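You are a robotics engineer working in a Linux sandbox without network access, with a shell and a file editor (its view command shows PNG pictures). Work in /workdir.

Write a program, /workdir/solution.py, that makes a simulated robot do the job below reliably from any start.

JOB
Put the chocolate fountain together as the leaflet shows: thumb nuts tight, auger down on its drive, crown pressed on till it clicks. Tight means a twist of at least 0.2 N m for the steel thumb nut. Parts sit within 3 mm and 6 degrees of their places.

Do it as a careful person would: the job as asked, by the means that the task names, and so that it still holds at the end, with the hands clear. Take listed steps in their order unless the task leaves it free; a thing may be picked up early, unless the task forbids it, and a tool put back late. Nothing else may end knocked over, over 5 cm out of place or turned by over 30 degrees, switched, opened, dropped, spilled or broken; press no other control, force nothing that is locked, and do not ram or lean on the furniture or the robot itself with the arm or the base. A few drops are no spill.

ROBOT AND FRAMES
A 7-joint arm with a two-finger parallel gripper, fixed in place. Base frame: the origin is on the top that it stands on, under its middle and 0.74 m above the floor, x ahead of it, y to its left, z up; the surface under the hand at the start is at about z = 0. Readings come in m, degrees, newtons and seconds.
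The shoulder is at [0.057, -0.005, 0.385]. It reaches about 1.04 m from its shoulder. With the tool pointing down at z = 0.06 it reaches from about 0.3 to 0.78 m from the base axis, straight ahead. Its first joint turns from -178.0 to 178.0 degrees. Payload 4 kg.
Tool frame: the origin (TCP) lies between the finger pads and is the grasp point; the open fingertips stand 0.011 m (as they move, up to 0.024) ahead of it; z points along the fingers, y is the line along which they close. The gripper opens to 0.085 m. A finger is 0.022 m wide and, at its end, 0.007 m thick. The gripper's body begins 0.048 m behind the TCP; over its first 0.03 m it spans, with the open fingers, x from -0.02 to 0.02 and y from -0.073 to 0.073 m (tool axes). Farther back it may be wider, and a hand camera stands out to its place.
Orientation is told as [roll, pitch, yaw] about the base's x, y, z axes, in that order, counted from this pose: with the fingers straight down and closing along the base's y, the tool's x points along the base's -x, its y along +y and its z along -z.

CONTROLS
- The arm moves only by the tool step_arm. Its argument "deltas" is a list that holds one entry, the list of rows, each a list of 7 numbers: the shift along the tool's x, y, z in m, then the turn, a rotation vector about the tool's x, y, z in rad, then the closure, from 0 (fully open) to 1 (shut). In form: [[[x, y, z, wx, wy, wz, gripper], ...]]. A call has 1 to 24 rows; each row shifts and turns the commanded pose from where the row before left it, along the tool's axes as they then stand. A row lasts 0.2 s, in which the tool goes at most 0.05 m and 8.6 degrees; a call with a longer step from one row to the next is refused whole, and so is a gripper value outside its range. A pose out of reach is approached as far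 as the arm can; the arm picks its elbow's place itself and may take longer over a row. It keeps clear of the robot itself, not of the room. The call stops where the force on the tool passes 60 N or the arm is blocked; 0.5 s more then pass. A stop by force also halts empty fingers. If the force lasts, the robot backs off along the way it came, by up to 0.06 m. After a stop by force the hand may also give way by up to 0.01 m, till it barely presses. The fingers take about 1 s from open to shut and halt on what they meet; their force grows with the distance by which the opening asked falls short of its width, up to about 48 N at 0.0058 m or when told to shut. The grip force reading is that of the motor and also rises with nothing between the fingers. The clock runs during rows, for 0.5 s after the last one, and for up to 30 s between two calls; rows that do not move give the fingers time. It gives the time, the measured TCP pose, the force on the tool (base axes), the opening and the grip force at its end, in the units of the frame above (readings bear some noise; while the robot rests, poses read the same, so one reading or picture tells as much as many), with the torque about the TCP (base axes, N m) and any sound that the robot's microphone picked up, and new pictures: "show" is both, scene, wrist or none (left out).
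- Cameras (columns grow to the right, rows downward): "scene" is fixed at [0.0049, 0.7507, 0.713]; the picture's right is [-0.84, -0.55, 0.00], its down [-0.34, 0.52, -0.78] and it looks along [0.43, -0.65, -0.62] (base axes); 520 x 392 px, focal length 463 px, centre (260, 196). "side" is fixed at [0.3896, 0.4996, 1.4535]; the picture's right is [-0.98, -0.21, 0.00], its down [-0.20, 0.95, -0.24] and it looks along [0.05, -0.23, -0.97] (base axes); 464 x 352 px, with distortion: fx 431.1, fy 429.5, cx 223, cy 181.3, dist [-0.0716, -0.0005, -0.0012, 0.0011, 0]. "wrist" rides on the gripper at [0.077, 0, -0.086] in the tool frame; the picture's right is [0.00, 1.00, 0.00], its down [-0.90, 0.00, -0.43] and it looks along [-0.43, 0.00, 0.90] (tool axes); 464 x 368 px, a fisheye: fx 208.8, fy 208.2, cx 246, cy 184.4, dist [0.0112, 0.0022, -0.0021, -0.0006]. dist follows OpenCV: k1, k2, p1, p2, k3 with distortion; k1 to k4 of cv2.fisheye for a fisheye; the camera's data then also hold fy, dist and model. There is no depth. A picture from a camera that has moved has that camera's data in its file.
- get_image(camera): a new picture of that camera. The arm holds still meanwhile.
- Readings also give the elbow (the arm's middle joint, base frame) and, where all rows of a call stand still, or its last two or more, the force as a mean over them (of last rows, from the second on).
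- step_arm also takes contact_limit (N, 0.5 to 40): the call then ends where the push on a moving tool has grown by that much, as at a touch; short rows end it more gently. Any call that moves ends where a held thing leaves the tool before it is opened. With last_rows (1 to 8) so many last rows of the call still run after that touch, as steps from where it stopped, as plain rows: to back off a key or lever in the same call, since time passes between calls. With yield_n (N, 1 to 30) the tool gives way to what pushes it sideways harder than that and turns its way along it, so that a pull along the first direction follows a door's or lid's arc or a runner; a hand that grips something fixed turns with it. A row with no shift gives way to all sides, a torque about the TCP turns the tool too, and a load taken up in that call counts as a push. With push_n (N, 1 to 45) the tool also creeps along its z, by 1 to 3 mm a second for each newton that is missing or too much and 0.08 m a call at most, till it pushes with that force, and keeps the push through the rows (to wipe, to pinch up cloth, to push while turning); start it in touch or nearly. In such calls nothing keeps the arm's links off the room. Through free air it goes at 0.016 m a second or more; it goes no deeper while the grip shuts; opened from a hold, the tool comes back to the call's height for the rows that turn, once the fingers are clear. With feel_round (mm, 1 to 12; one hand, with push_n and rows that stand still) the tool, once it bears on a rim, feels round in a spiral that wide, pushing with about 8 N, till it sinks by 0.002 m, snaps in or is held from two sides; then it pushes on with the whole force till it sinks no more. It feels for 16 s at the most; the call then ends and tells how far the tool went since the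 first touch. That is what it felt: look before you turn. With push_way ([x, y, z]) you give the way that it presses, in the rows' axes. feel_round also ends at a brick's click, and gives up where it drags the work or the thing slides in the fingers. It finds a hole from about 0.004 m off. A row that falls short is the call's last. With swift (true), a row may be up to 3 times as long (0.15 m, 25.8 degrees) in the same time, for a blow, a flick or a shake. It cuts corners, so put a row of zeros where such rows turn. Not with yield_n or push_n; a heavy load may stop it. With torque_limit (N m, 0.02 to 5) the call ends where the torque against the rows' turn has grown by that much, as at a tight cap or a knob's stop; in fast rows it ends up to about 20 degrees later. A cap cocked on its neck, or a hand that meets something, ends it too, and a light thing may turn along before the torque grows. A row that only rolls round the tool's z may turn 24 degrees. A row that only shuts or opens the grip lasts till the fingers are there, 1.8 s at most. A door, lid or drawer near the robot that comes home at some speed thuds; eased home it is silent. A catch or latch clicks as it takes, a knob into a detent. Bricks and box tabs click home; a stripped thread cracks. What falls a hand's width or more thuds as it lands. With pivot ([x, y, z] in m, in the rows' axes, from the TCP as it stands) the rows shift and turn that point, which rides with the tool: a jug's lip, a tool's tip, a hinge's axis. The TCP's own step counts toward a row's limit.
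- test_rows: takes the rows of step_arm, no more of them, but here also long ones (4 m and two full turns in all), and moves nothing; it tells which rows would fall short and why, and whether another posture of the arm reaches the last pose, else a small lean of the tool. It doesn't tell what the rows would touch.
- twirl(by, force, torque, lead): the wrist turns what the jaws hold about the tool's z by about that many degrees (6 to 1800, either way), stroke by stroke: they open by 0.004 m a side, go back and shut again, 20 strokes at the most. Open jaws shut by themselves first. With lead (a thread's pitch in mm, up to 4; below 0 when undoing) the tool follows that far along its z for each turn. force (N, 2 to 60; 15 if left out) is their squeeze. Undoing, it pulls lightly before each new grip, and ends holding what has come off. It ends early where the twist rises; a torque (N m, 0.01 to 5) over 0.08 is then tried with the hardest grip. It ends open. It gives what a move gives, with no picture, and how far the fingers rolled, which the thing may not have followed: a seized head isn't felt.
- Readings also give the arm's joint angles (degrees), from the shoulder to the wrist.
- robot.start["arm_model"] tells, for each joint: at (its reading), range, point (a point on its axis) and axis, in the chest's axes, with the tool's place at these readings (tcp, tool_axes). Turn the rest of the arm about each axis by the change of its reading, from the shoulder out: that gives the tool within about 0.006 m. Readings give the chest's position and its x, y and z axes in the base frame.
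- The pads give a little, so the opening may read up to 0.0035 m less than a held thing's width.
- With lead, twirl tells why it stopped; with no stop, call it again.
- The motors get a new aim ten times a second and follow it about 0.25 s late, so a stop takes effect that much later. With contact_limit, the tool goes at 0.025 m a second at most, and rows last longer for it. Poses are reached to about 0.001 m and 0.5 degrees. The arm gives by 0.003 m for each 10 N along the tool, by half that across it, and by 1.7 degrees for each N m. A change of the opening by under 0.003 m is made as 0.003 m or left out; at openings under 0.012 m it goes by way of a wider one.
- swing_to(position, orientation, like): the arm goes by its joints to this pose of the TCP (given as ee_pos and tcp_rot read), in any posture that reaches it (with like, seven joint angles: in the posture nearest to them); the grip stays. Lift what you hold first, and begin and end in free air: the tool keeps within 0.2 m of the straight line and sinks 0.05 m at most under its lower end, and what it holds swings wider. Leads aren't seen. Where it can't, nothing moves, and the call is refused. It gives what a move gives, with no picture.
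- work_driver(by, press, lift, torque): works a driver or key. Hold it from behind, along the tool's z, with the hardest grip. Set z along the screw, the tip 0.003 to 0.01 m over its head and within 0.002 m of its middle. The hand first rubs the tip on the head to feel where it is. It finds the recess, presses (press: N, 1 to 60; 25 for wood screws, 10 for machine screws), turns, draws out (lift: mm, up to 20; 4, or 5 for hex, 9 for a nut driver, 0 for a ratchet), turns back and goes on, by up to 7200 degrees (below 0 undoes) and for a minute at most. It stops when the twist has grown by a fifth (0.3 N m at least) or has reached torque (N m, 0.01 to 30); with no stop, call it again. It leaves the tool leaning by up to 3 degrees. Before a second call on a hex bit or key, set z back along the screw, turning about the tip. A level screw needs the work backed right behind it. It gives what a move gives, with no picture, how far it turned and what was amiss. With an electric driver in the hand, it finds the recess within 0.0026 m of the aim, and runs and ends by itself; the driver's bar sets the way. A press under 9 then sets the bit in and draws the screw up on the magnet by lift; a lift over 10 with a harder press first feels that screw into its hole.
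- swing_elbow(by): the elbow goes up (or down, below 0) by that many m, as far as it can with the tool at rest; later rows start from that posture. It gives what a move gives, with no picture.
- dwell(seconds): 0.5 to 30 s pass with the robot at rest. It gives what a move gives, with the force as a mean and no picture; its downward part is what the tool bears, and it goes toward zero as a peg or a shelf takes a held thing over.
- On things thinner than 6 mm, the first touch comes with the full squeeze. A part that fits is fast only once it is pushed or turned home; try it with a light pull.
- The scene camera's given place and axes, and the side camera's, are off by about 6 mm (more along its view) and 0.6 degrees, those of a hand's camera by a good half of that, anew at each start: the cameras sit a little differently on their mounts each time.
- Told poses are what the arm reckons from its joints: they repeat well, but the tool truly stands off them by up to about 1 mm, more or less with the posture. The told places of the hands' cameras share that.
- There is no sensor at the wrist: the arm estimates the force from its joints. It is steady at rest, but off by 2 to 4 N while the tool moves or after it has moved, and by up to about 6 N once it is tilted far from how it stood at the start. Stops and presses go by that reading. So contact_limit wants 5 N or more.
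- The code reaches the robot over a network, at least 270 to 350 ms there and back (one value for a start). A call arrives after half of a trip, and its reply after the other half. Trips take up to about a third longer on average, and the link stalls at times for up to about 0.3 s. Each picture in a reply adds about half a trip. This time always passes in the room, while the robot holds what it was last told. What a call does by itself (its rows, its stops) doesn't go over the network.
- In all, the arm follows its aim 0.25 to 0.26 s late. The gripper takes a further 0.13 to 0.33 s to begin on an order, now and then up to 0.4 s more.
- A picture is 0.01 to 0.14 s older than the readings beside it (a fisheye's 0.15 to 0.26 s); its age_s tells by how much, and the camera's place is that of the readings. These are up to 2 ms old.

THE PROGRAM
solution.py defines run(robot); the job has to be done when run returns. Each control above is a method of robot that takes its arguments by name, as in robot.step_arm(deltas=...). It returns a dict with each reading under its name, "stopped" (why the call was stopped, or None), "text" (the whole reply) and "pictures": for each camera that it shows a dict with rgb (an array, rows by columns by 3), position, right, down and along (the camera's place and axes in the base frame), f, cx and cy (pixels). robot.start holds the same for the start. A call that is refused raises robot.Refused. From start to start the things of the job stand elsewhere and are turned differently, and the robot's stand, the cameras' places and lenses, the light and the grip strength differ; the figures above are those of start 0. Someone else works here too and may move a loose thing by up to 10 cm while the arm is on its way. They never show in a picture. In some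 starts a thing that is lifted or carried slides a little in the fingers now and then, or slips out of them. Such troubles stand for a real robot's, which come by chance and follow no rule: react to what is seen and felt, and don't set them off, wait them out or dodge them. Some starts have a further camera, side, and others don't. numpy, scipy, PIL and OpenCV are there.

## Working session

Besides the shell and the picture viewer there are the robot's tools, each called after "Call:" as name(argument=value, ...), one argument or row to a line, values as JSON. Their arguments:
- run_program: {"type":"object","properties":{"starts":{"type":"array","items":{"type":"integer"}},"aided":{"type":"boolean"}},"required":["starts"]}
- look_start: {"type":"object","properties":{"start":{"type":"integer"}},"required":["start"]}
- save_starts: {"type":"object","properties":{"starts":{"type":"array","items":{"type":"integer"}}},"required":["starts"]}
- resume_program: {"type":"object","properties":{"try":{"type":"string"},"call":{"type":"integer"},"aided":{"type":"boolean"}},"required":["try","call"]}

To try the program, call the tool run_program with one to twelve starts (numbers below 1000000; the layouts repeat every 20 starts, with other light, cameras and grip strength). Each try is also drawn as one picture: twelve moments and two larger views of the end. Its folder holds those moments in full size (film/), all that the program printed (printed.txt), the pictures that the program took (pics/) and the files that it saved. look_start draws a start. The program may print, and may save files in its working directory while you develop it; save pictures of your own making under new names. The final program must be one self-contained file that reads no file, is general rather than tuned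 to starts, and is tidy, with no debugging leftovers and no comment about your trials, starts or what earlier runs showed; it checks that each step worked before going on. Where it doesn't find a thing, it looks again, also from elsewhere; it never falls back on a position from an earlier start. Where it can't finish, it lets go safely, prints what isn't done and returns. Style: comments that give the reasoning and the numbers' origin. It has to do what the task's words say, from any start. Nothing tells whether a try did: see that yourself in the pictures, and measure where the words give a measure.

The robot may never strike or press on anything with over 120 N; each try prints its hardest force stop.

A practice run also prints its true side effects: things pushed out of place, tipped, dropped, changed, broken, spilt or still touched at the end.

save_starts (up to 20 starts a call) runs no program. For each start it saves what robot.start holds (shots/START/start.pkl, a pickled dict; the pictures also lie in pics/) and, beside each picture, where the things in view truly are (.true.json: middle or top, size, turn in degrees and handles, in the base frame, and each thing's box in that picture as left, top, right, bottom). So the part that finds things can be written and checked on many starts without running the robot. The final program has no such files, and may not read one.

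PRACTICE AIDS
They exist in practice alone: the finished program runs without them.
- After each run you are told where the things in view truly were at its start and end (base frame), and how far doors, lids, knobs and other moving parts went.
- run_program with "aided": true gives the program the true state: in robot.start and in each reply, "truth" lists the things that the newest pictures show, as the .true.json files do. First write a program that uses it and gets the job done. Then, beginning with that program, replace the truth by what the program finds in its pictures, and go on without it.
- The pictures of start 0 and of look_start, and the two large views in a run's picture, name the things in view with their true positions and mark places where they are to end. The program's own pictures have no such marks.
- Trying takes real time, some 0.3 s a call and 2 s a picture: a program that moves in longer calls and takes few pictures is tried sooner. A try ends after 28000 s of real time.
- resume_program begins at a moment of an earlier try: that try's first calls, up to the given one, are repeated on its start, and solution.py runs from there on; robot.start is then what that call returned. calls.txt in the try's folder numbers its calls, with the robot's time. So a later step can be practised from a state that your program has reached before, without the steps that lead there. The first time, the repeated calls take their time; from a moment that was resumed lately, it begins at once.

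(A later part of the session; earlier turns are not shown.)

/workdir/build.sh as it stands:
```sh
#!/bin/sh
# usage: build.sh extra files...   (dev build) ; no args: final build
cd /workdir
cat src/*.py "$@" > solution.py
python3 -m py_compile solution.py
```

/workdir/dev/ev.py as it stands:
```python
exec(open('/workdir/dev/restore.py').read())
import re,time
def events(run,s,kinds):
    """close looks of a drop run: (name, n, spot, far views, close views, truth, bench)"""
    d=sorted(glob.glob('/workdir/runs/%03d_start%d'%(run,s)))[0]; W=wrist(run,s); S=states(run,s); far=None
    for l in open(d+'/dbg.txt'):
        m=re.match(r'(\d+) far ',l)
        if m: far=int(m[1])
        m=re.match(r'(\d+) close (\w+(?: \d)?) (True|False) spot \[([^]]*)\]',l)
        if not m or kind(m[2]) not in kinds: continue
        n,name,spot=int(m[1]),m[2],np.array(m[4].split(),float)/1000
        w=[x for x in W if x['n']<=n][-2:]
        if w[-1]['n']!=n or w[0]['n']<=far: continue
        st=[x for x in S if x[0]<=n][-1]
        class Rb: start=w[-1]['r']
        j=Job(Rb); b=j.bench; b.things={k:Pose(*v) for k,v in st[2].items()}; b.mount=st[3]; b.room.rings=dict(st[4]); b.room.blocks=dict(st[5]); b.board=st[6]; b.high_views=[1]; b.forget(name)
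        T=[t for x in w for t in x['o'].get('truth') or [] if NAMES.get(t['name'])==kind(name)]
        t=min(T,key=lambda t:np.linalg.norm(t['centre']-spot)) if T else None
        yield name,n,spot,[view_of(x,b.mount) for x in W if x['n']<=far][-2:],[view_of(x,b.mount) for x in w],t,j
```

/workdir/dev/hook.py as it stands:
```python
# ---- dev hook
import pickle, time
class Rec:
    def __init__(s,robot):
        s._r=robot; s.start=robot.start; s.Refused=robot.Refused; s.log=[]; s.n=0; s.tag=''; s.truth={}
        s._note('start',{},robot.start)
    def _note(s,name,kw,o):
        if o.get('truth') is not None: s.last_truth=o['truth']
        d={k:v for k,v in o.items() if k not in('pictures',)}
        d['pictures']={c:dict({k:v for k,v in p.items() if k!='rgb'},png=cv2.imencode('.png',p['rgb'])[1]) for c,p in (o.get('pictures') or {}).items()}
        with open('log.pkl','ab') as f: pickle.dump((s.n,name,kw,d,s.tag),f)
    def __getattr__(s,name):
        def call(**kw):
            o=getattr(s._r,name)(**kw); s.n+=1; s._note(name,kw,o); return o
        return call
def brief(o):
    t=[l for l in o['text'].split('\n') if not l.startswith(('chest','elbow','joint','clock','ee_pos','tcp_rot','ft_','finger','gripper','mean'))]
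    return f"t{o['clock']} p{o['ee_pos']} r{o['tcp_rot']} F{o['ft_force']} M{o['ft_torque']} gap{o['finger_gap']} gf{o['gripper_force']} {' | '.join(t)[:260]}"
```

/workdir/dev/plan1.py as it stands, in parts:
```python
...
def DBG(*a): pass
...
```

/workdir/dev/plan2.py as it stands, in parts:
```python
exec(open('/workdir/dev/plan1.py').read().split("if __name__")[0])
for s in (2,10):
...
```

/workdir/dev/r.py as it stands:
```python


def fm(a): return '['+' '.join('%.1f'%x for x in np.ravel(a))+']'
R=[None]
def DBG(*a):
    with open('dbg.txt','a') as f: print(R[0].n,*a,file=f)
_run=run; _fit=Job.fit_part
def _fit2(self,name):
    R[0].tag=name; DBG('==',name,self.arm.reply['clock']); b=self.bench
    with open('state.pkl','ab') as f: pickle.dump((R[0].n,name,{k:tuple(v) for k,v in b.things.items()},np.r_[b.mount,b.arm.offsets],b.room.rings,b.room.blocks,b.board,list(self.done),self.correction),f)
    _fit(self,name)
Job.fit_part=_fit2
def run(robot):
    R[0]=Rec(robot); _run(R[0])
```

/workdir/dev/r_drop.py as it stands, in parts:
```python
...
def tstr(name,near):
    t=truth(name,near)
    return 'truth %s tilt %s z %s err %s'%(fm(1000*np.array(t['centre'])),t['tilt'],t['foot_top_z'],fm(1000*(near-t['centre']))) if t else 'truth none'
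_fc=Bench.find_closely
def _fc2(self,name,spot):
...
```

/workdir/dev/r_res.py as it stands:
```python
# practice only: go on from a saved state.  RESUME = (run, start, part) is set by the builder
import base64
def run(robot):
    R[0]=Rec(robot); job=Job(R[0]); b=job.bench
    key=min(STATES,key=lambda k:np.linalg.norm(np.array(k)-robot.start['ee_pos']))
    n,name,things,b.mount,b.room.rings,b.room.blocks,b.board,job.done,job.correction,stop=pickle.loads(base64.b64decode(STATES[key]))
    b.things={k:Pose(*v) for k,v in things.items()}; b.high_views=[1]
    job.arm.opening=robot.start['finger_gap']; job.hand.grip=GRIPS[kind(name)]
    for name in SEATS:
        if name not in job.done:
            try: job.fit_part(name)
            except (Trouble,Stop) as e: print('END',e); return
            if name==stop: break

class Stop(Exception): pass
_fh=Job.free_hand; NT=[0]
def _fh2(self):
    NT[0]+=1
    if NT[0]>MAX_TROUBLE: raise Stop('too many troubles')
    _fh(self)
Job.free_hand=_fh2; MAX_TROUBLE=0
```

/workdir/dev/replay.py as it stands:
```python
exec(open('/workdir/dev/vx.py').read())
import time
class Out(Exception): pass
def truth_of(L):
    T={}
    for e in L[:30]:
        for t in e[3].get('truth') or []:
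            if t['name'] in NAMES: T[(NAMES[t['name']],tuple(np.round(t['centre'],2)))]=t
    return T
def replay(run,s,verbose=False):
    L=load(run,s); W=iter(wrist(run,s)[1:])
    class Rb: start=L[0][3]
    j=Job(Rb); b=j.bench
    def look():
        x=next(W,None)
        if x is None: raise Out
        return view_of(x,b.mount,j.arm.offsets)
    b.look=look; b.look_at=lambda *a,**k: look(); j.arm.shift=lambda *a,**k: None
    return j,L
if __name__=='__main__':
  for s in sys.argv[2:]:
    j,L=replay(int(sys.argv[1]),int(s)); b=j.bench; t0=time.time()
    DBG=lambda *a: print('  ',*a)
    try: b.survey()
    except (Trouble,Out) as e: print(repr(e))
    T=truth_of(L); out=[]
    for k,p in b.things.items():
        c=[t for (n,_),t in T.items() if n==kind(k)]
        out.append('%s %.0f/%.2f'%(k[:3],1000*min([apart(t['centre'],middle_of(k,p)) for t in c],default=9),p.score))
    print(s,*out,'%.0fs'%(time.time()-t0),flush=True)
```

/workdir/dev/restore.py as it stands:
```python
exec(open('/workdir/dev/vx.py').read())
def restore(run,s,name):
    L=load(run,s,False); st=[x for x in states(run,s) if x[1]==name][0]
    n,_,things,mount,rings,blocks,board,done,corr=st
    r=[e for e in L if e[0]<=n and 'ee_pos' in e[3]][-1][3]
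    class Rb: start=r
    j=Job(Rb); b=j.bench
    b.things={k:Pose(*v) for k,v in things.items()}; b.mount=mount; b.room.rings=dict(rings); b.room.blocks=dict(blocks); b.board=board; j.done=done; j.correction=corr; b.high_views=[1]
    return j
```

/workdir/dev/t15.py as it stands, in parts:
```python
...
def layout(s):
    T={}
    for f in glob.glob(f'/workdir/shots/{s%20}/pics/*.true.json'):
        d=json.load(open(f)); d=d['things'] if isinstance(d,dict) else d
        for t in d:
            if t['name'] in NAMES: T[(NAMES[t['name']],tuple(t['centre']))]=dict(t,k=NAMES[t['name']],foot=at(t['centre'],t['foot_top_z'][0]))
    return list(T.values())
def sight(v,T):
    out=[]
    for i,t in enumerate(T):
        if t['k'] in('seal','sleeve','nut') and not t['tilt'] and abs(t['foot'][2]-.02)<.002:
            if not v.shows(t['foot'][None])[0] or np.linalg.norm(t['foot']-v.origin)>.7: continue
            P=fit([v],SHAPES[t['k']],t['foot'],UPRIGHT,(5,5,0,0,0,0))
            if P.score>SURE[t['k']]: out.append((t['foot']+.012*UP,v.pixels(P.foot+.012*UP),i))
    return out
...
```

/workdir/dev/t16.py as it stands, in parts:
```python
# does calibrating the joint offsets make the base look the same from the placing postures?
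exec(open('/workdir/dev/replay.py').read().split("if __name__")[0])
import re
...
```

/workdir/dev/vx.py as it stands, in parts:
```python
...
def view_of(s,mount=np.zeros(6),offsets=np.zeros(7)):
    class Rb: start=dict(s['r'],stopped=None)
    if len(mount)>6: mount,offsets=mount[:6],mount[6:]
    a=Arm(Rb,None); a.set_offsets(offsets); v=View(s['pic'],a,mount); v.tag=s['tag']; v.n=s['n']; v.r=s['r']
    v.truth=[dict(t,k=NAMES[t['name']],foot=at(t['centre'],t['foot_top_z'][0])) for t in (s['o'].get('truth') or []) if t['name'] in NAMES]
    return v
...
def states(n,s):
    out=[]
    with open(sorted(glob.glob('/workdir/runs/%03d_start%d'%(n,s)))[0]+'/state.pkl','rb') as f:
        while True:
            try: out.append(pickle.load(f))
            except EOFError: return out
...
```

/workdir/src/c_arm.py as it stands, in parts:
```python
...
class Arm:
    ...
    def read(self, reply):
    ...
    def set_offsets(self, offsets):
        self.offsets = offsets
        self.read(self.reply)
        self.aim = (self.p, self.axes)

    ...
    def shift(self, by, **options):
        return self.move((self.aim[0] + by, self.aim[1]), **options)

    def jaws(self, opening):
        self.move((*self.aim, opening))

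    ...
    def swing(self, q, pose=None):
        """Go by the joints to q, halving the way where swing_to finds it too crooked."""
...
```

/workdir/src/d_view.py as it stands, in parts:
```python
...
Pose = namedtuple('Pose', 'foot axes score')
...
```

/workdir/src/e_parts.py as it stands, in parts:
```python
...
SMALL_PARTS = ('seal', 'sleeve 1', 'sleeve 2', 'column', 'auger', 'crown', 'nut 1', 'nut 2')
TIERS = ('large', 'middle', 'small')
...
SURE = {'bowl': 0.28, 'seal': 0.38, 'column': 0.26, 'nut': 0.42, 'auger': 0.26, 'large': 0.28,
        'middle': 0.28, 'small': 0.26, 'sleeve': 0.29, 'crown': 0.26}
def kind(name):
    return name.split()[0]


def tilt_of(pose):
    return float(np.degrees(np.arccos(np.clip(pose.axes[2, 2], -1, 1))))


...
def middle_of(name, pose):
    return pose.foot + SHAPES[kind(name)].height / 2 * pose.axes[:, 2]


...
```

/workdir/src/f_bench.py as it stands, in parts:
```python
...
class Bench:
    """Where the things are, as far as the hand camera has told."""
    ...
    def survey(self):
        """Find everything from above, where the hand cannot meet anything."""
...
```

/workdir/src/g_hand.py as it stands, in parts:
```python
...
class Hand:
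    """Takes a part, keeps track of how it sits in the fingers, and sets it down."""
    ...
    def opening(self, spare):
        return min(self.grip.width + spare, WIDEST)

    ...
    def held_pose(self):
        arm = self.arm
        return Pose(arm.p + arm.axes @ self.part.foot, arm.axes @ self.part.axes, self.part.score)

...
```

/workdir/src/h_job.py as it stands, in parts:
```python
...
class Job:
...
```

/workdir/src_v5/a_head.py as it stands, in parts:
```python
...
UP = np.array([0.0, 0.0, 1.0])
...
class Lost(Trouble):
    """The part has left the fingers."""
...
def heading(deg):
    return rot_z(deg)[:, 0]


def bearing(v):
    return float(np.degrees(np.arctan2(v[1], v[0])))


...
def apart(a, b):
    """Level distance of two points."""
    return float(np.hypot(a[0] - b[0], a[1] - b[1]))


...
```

```bash
cd /workdir && python3 - <<'E'
import re
def rep(f,a,b):
    s=open('dev/'+f).read(); assert a in s,(f,a); open('dev/'+f,'w').write(s.replace(a,b))
rep('ev.py','b.high_views=[1]','b.first={k:Pose(*v) for k,v in S[0][2].items()}')
rep('ev.py','b.mount=st[3];','b.mount=st[3][:6]; j.arm.set_offsets(np.r_[st[3],np.zeros(7)][6:13]);')
rep('ev.py','view_of(x,b.mount)','view_of(x,st[3])')
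rep('restore.py','b.high_views=[1]','b.first={k:Pose(*v) for k,v in states(run,s)[0][2].items()}')
rep('restore.py','b.mount=mount;','b.mount=mount[:6]; j.arm.set_offsets(np.r_[mount,np.zeros(7)][6:13]);')
rep('r_res.py','b.high_views=[1]','b.first=dict(b.things); job.arm.set_offsets(np.r_[b.mount,np.zeros(7)][6:13]); b.mount=b.mount[:6]')
rep('plan1.py',"    return j\n","""    row=np.mean([b.things[n].foot for n in ('bowl',*TIERS) if n in b.things],0); m=np.mean([b.things[n].foot for n in b.things if n in SMALL_PARTS],0)
    if WALL: b.room.blocks['wall']=np.array([[*heading(bearing(row-m)+90),-.16]])
    return j
WALL=int(os.environ.get('WALL',1))
""")
s=open('dev/r_drop.py').read()
i=s.index('_fc=Bench.find_closely'); k=s.index('ORDER=')
new='''_fc=Bench.identify
def _fc2(self,name,spot):
    t0=time.process_time(); P=_fc(self,name,spot)
    DBG('close',name,bool(P),'spot',fm(1000*spot),('tilt %.0f s %.2f'%(tilt_of(P),P.score) if P else ''),tstr(name,middle_of(name,P) if P else spot),'cpu %.0f'%(time.process_time()-t0))
    return P
Bench.identify=_fc2
'''
open('dev/r_drop.py','w').write(s[:i]+new+s[k:])
open('dev/r_tr.py','w').write(s[:i].split('\n',1)[1]+new)
E
export OMP_NUM_THREADS=1; (WALL=1 python3 dev/plan1.py 0 1 2 3 4 5 6 7 8 9 10 11 12 13 14 15 16 17 18 19 > /tmp/o1 2>&1 & WALL=0 python3 dev/plan1.py 0 1 2 3 4 5 6 7 8 9 10 11 12 13 14 15 16 17 18 19 > /tmp/o2 2>&1; wait); cat /tmp/o1; diff <(sed 's/ [0-9]*s$//' /tmp/o1) <(sed 's/ [0-9]*s$//' /tmp/o2)
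```

```text
0 sea:0/46/27 col:15/75/32 nut:20/22/39/s90l20 nut:20/21/49/s90l20 aug:0/43/36 lar:-62/64/46 sle:-56/24/27 mid:-54/22/28 sle:-56/27/27 sma:-42/39/32 cro:0/68/31 4s
1 sea:0/74/23 col:45/64/61 nut 1:none nut:20/21/61/s90l20 aug:0/71/45 lar:-62/37/41 sle:-56/50/33 mid:-54/16/33 sle:-56/42/34 sma:-42/20/25 cro:0/55/27 5s
2 sea:0/28/31 col:15/65/27 nut:20/22/29/s90l20 nut:20/23/57/s45l44 aug:0/47/28 lar:-62/63/62 sle:-56/89/42 mid:-54/26/46 sle:-56/83/30 sma:-42/25/29 cro:0/72/28 5s
3 sea:0/20/12 col:15/62/24 nut:20/19/31/s90l20 nut:20/19/38/s90l20 aug:0/40/37 lar:-62/71/50 sle:-56/74/31 mid:-54/77/26 sle:-56/29/25 sma:-42/19/23 cro:0/70/25 4s
4 sea:0/14/14 col:15/59/27 nut:20/20/28/s90l20 nut:20/19/39/s90l20 aug:0/39/51 lar:-62/58/40 sle:-56/70/26 mid:-54/68/29 sle:-56/27/23 sma:-42/30/28 cro:0/63/28 5s
5 sea:0/25/12 col:15/63/24 nut:20/17/34/s90l20 nut:20/25/47/s90l20 aug:0/28/36 lar:-62/57/41 sle:-56/79/45 mid:-54/21/34 sle:-56/41/33 sma:-42/30/30 cro:0/51/26 4s
6 sea:0/24/11 col:15/62/26 nut:20/18/27/s90l20 nut:20/18/52/s90l20 aug:0/48/34 lar:-62/65/46 sle:-56/76/29 mid:-54/23/34 sle:-56/82/29 sma:-42/26/26 cro:0/65/26 5s
7 sea:0/26/12 col:15/58/30 nut:20/18/26/s90l20 nut:20/22/48/s90l20 aug:0/25/59 lar:-62/72/27 sle:-56/50/26 mid:-54/51/41 sle:-56/26/23 sma:-42/21/25 cro:0/60/27 5s
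8 sea:0/22/12 col:15/65/24 nut:20/18/33/s90l20 nut:20/18/42/s90l20 aug:0/40/32 lar:-62/66/49 sle:-56/72/29 mid:-54/25/37 sle:-56/81/30 sma:-42/25/28 cro:0/64/26 5s
9 sea:0/42/18 col:15/52/26 nut:20/21/34/s90l20 nut:20/26/44/s90l20 aug:0/28/40 lar:-62/71/32 sle:-56/36/26 mid:-54/27/23 sle:-52/46/27 sma:-42/28/29 cro:0/39/71 6s
10 sea:0/42/24 col:15/50/30 nut:20/22/26/s90l20 nut:20/21/54/s45l44 aug:0/48/38 lar:-62/54/53 sle:-56/63/37 mid:-54/38/35 sle:-56/82/28 sma:-42/19/24 cro:0/65/60 5s
11 sea:0/15/12 col:15/43/26 nut:20/24/23/s90l20 nut:20/24/54/s90l20 aug:10/51/48 lar:-62/65/35 sle:-56/71/26 mid:-54/19/23 sle:-56/79/33 sma:-42/43/37 cro:0/38/67 4s
12 sea:0/15/12 col:15/43/28 nut:20/18/26/s90l20 nut:20/43/31/s90l20 aug:10/38/36 lar:-62/67/35 sle:-56/21/25 mid:-54/22/28 sle:-56/25/22 sma:-42/47/40 cro:0/40/34 4s
13 sea:0/35/28 col:15/57/22 nut:20/23/38/s90l44 nut:20/28/47/s90l20 aug:10/38/33 lar:-62/67/58 sle:-56/72/39 mid:-54/32/45 sle:-56/85/28 sma:-42/28/31 cro:0/72/30 5s
14 sea:0/31/12 col:15/60/25 nut:20/20/25/s90l20 nut:20/22/49/s90l20 aug:0/26/38 lar:-62/73/46 sle:-56/39/25 mid:-54/21/23 sle:-52/49/21 sma:-42/27/29 cro:0/36/71 6s
15 sea:0/39/21 col:15/73/30 nut:20/21/36/s45l20 nut:20/24/36/s90l20 aug:10/38/39 lar:-62/63/52 sle:-56/72/36 mid:-54/23/37 sle:-56/85/27 sma:-42/24/28 cro:0/78/30 4s
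16 sea:0/37/16 col:15/64/26 nut:20/18/33/s90l20 nut:20/20/43/s90l20 aug:0/35/42 lar:-62/66/44 sle:-56/45/23 mid:-54/20/24 sle:-52/51/23 sma:-42/30/30 cro:0/34/69 4s
17 sea:0/26/17 col:15/62/28 nut:20/22/36/s90l20 nut:20/29/45/s90l20 aug:0/39/38 lar:-62/60/41 sle:-56/41/33 mid:-54/18/32 sle:-56/44/36 sma:-42/23/26 cro:0/59/31 4s
18 sea:0/20/12 col:15/57/25 nut:20/18/27/s90l20 nut:20/17/52/s90l20 aug:0/47/35 lar:-62/60/45 sle:-56/72/29 mid:-54/23/34 sle:-56/79/24 sma:-42/33/27 cro:0/66/26 4s
19 sea:0/54/22 col:22/65/29 nut:20/22/27/s90l20 nut:20/26/47/s90l20 aug:0/55/45 lar:-62/70/34 sle:-56/37/29 mid:-54/22/23 sle:-52/49/32 sma:-42/29/29 cro:0/46/62 6s
```

```bash
cd /workdir
cat > dev/t17.py <<'E'
exec(open('/workdir/dev/replay.py').read().split("if __name__")[0])
exec(open('/workdir/dev/t15.py').read().split("def sight")[0].split('\n',2)[2])
for a in sys.argv[1:]:
    run,s=map(int,a.split(',')); j,L=replay(run,s); b=j.bench; T=layout(s); best={}
    def DBG(*a):
        if a[0]=='find': best.setdefault(a[1],[x[2] for x in a[2][:3]])
    def fa(name,near): raise Out
    b.find_again=fa
    try: b.survey()
    except Out: pass
    out=[]
    for k in SMALL_PARTS+TIERS:
        p=b.things.get(k); c=[t for t in T if t['k']==kind(k)]
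        out.append('%s %s'%(k[:3],'%.2f/%.0f'%(p.score-SURE[kind(k)],1000*min([apart(t['centre'],middle_of(k,p)) for t in c],default=9)) if p else 'NONE%s'%best.get(k)))
    print(s,*out,flush=True)
E
export OMP_NUM_THREADS=1; (timeout 570 python3 dev/t17.py 33,200 33,203 33,206 33,209 29,101 29,103 29,105 29,109 29,114 29,115 31,116 31,117 31,118 31,119 31,122 31,135 > /tmp/o1 2>&1 &  timeout 570 python3 dev/t17.py 33,212 33,214 33,216 33,219 32,120 32,121 32,124 32,126 32,127 32,128 32,130 32,131 32,132 32,133 32,137 32,138 > /tmp/o2 2>&1; wait); cat /tmp/o1 /tmp/o2
```

```text
200 sea 0.24/2 sle 0.15/2 sle 0.15/2 col 0.07/1 aug 0.14/1 cro 0.12/2 nut 0.09/1 nut 0.00/2 lar 0.05/5 mid 0.02/8 sma 0.03/6
203 sea 0.20/1 sle 0.16/1 sle 0.12/1 col 0.12/1 aug 0.26/1 cro 0.14/2 nut 0.15/2 nut 0.13/0 lar 0.11/4 mid 0.10/4 sma 0.05/4
206 sea 0.26/1 sle 0.20/1 sle 0.16/1 col 0.10/1 aug 0.30/1 cro 0.15/2 nut 0.19/0 nut 0.10/0 lar 0.17/3 mid 0.14/3 sma 0.03/1
209 sea 0.22/2 sle 0.17/1 sle 0.16/2 col 0.14/2 aug 0.23/2 cro 0.15/1 nut 0.10/3 nut 0.08/3 lar 0.15/5 mid 0.12/2 sma 0.10/4
101 sea 0.20/2 sle 0.04/2 sle 0.02/1 col NONE[0.22, 0.22, 0.19] aug 0.21/2 cro 0.18/2 nut 0.22/1 nut 0.20/1 lar 0.14/3 mid 0.16/4 sma 0.13/3
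103 sea 0.21/1 sle 0.15/1 sle 0.14/1 col 0.17/1 aug 0.30/1 cro 0.14/1 nut 0.20/1 nut 0.17/0 lar 0.08/6 mid 0.09/3 sma 0.06/4
105 sea 0.30/0 sle 0.13/1 sle 0.06/1 col 0.08/1 aug 0.31/1 cro 0.10/1 nut 0.21/1 nut 0.20/1 lar 0.13/4 mid 0.11/4 sma 0.11/4
109 sea 0.26/1 sle 0.20/1 sle 0.15/1 col 0.11/1 aug 0.38/1 cro 0.15/1 nut 0.21/2 nut 0.16/1 lar 0.13/2 mid 0.15/3 sma 0.04/2
114 sea 0.18/0 sle 0.17/0 sle 0.16/0 col 0.09/0 aug 0.28/1 cro 0.10/2 nut 0.14/1 nut 0.14/0 lar 0.04/2 mid 0.07/2 sma 0.05/1
115 sea 0.24/1 sle 0.18/1 sle 0.18/1 col 0.04/2 aug 0.29/0 cro 0.16/2 nut 0.20/1 nut 0.18/2 lar 0.15/2 mid 0.09/4 sma 0.03/2
116 sea 0.31/0 sle 0.17/0 sle 0.11/1 col 0.04/1 aug 0.25/1 cro 0.09/1 nut 0.25/2 nut 0.21/2 lar 0.11/2 mid 0.11/3 sma 0.10/2
117 sea 0.20/1 sle 0.15/0 sle 0.14/1 col 0.10/1 aug 0.29/1 cro 0.13/2 nut 0.16/1 nut 0.13/1 lar 0.07/0 mid 0.12/1 sma 0.06/1
118 sea 0.21/0 sle 0.16/1 sle 0.13/0 col 0.11/0 aug 0.23/1 cro 0.13/1 nut 0.12/0 nut 0.09/2 lar 0.05/8 mid 0.03/8 sma NONE[0.25, 0.21, 0.19]
119 sea 0.28/1 sle 0.22/2 sle 0.08/0 col 0.12/2 aug 0.35/2 cro 0.10/2 nut 0.20/1 nut 0.18/1 lar 0.10/1 mid 0.11/2 sma 0.07/2
122 sea 0.29/0 sle 0.18/1 sle 0.16/1 col 0.16/1 aug 0.29/1 cro 0.16/3 nut 0.20/0 nut 0.15/0 lar 0.17/5 mid 0.11/3 sma 0.05/5
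135 sea 0.21/2 sle 0.16/2 sle 0.15/2 col 0.01/2 aug 0.28/2 cro 0.15/4 nut 0.18/2 nut 0.14/1 lar 0.18/3 mid 0.13/3 sma 0.13/4
212 sea 0.17/0 sle 0.17/0 sle 0.16/1 col 0.06/1 aug 0.32/1 cro 0.13/1 nut 0.24/1 nut 0.15/0 lar 0.13/3 mid 0.14/1 sma 0.11/3
214 sea 0.23/1 sle 0.17/1 sle 0.12/1 col 0.10/2 aug 0.28/2 cro 0.17/2 nut 0.18/1 nut 0.17/1 lar 0.11/5 mid 0.05/4 sma 0.03/4
216 sea 0.19/2 sle 0.17/2 sle 0.15/2 col 0.11/2 aug 0.32/2 cro 0.13/2 nut 0.18/2 nut 0.15/2 lar 0.11/2 mid 0.09/2 sma 0.13/2
219 sea 0.23/1 sle 0.18/0 sle 0.10/1 col 0.11/1 aug 0.34/1 cro 0.09/2 nut 0.20/1 nut 0.12/1 lar 0.14/4 mid 0.12/3 sma 0.07/3
120 sea 0.21/1 sle 0.16/2 sle 0.14/1 col 0.08/1 aug 0.22/2 cro 0.15/3 nut 0.21/1 nut 0.18/1 lar 0.18/4 mid 0.10/4 sma 0.07/4
121 sea 0.21/0 sle 0.04/2 sle 0.01/1 col NONE[0.22, 0.18, 0.17] aug 0.23/1 cro 0.15/1 nut 0.17/1 nut 0.15/0 lar 0.15/6 mid 0.11/5 sma 0.10/7
124 sea 0.24/1 sle 0.17/1 sle 0.14/1 col 0.06/0 aug 0.36/1 cro 0.11/2 nut 0.18/1 nut 0.13/0 lar 0.14/4 mid 0.20/2 sma 0.17/4
126 sea 0.22/1 sle 0.18/2 sle 0.17/2 col 0.16/2 aug 0.30/2 cro 0.13/2 nut 0.20/1 nut 0.18/1 lar 0.16/4 mid 0.09/2 sma 0.07/2
127 sea 0.17/1 sle 0.18/1 sle 0.16/1 col 0.10/1 aug 0.31/1 cro 0.16/2 nut 0.26/1 nut 0.20/1 lar 0.07/2 mid 0.09/5 sma 0.09/2
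128 sea 0.23/1 sle 0.16/1 sle 0.15/0 col 0.09/1 aug 0.32/0 cro 0.14/2 nut 0.17/1 nut 0.16/1 lar 0.03/2 mid 0.07/7 sma NONE[0.26, 0.17, 0.15]
130 sea 0.27/1 sle 0.17/1 sle 0.16/1 col 0.13/1 aug 0.37/1 cro 0.22/2 nut 0.22/0 nut 0.20/1 lar 0.13/4 mid 0.13/5 sma 0.04/5
131 sea 0.22/1 sle 0.18/1 sle 0.15/1 col 0.10/1 aug 0.30/1 cro 0.14/2 nut 0.24/1 nut 0.22/1 lar 0.06/9 mid 0.06/7 sma 0.04/3
132 sea 0.17/1 sle 0.21/1 sle 0.16/1 col 0.06/2 aug 0.30/1 cro 0.15/1 nut 0.18/1 nut 0.13/1 lar 0.16/5 mid 0.14/4 sma 0.13/4
133 sea 0.19/1 sle 0.18/0 sle 0.16/0 col 0.08/1 aug 0.37/1 cro 0.19/2 nut 0.22/2 nut 0.15/1 lar 0.08/7 mid 0.11/1 sma 0.06/4
137 sea 0.20/1 sle 0.18/0 sle 0.14/1 col 0.13/1 aug 0.34/1 cro 0.13/2 nut 0.18/1 nut 0.15/0 lar 0.11/3 mid 0.09/2 sma 0.06/4
138 sea 0.20/1 sle 0.16/1 sle 0.13/1 col 0.12/1 aug 0.29/1 cro 0.15/2 nut 0.15/1 nut 0.09/1 lar 0.12/4 mid 0.07/2 sma 0.05/4
```

```bash
cd /workdir && cat > dev/r_sab2.py <<'E'
# practice only (aided): let parts fall during the real job, at the lift or on the way
DROPPED=set(); RNG=[None]; P_DROP=0.3
def drop(hand,how):
    arm=hand.arm; DBG('SABOTAGE',hand.name,how,fm(1000*middle_of(hand.name,hand.held_pose())),'tilt %.0f'%tilt_of(hand.held_pose()))
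    arm.load=None; arm.jaws(hand.opening(0.010)); raise Lost('dropped on purpose')
_take=Hand.take
def _take2(self,name,places):
    lean=_take(self,name,places); arm=self.arm
    if RNG[0] is None: RNG[0]=np.random.default_rng(int(1e4*np.abs(arm.robot.start['ee_pos']).sum()))
    rng=RNG[0]
    if name in DROPPED or rng.random()>P_DROP: DROPPED.add(name); return lean
    DROPPED.add(name)
    if rng.random()<.35: arm.shift(-rng.uniform(0,.04)*UP); drop(self,'lift')
    share=rng.uniform(.05,.6); swing=arm.swing
    def part_way(q,pose=None):
        arm.swing=swing; swing(arm.q+share*(q-arm.q)); drop(self,'carry %.2f'%share)
    arm.swing=part_way
    return lean
Hand.take=_take2
class Stop(Exception): pass
_fh=Job.free_hand; NT={}
def _fh2(self):
    NT[R[0].tag]=NT.get(R[0].tag,0)+1
    if NT[R[0].tag]==5: raise Stop('too many troubles')
    _fh(self)
Job.free_hand=_fh2
_run2=run
def run(robot):
    try: _run2(robot)
    except Stop as e: print('END',e)
E
./build.sh dev/hook.py dev/r.py dev/r_tr.py dev/r_sab2.py
```

```text
(no output)
```

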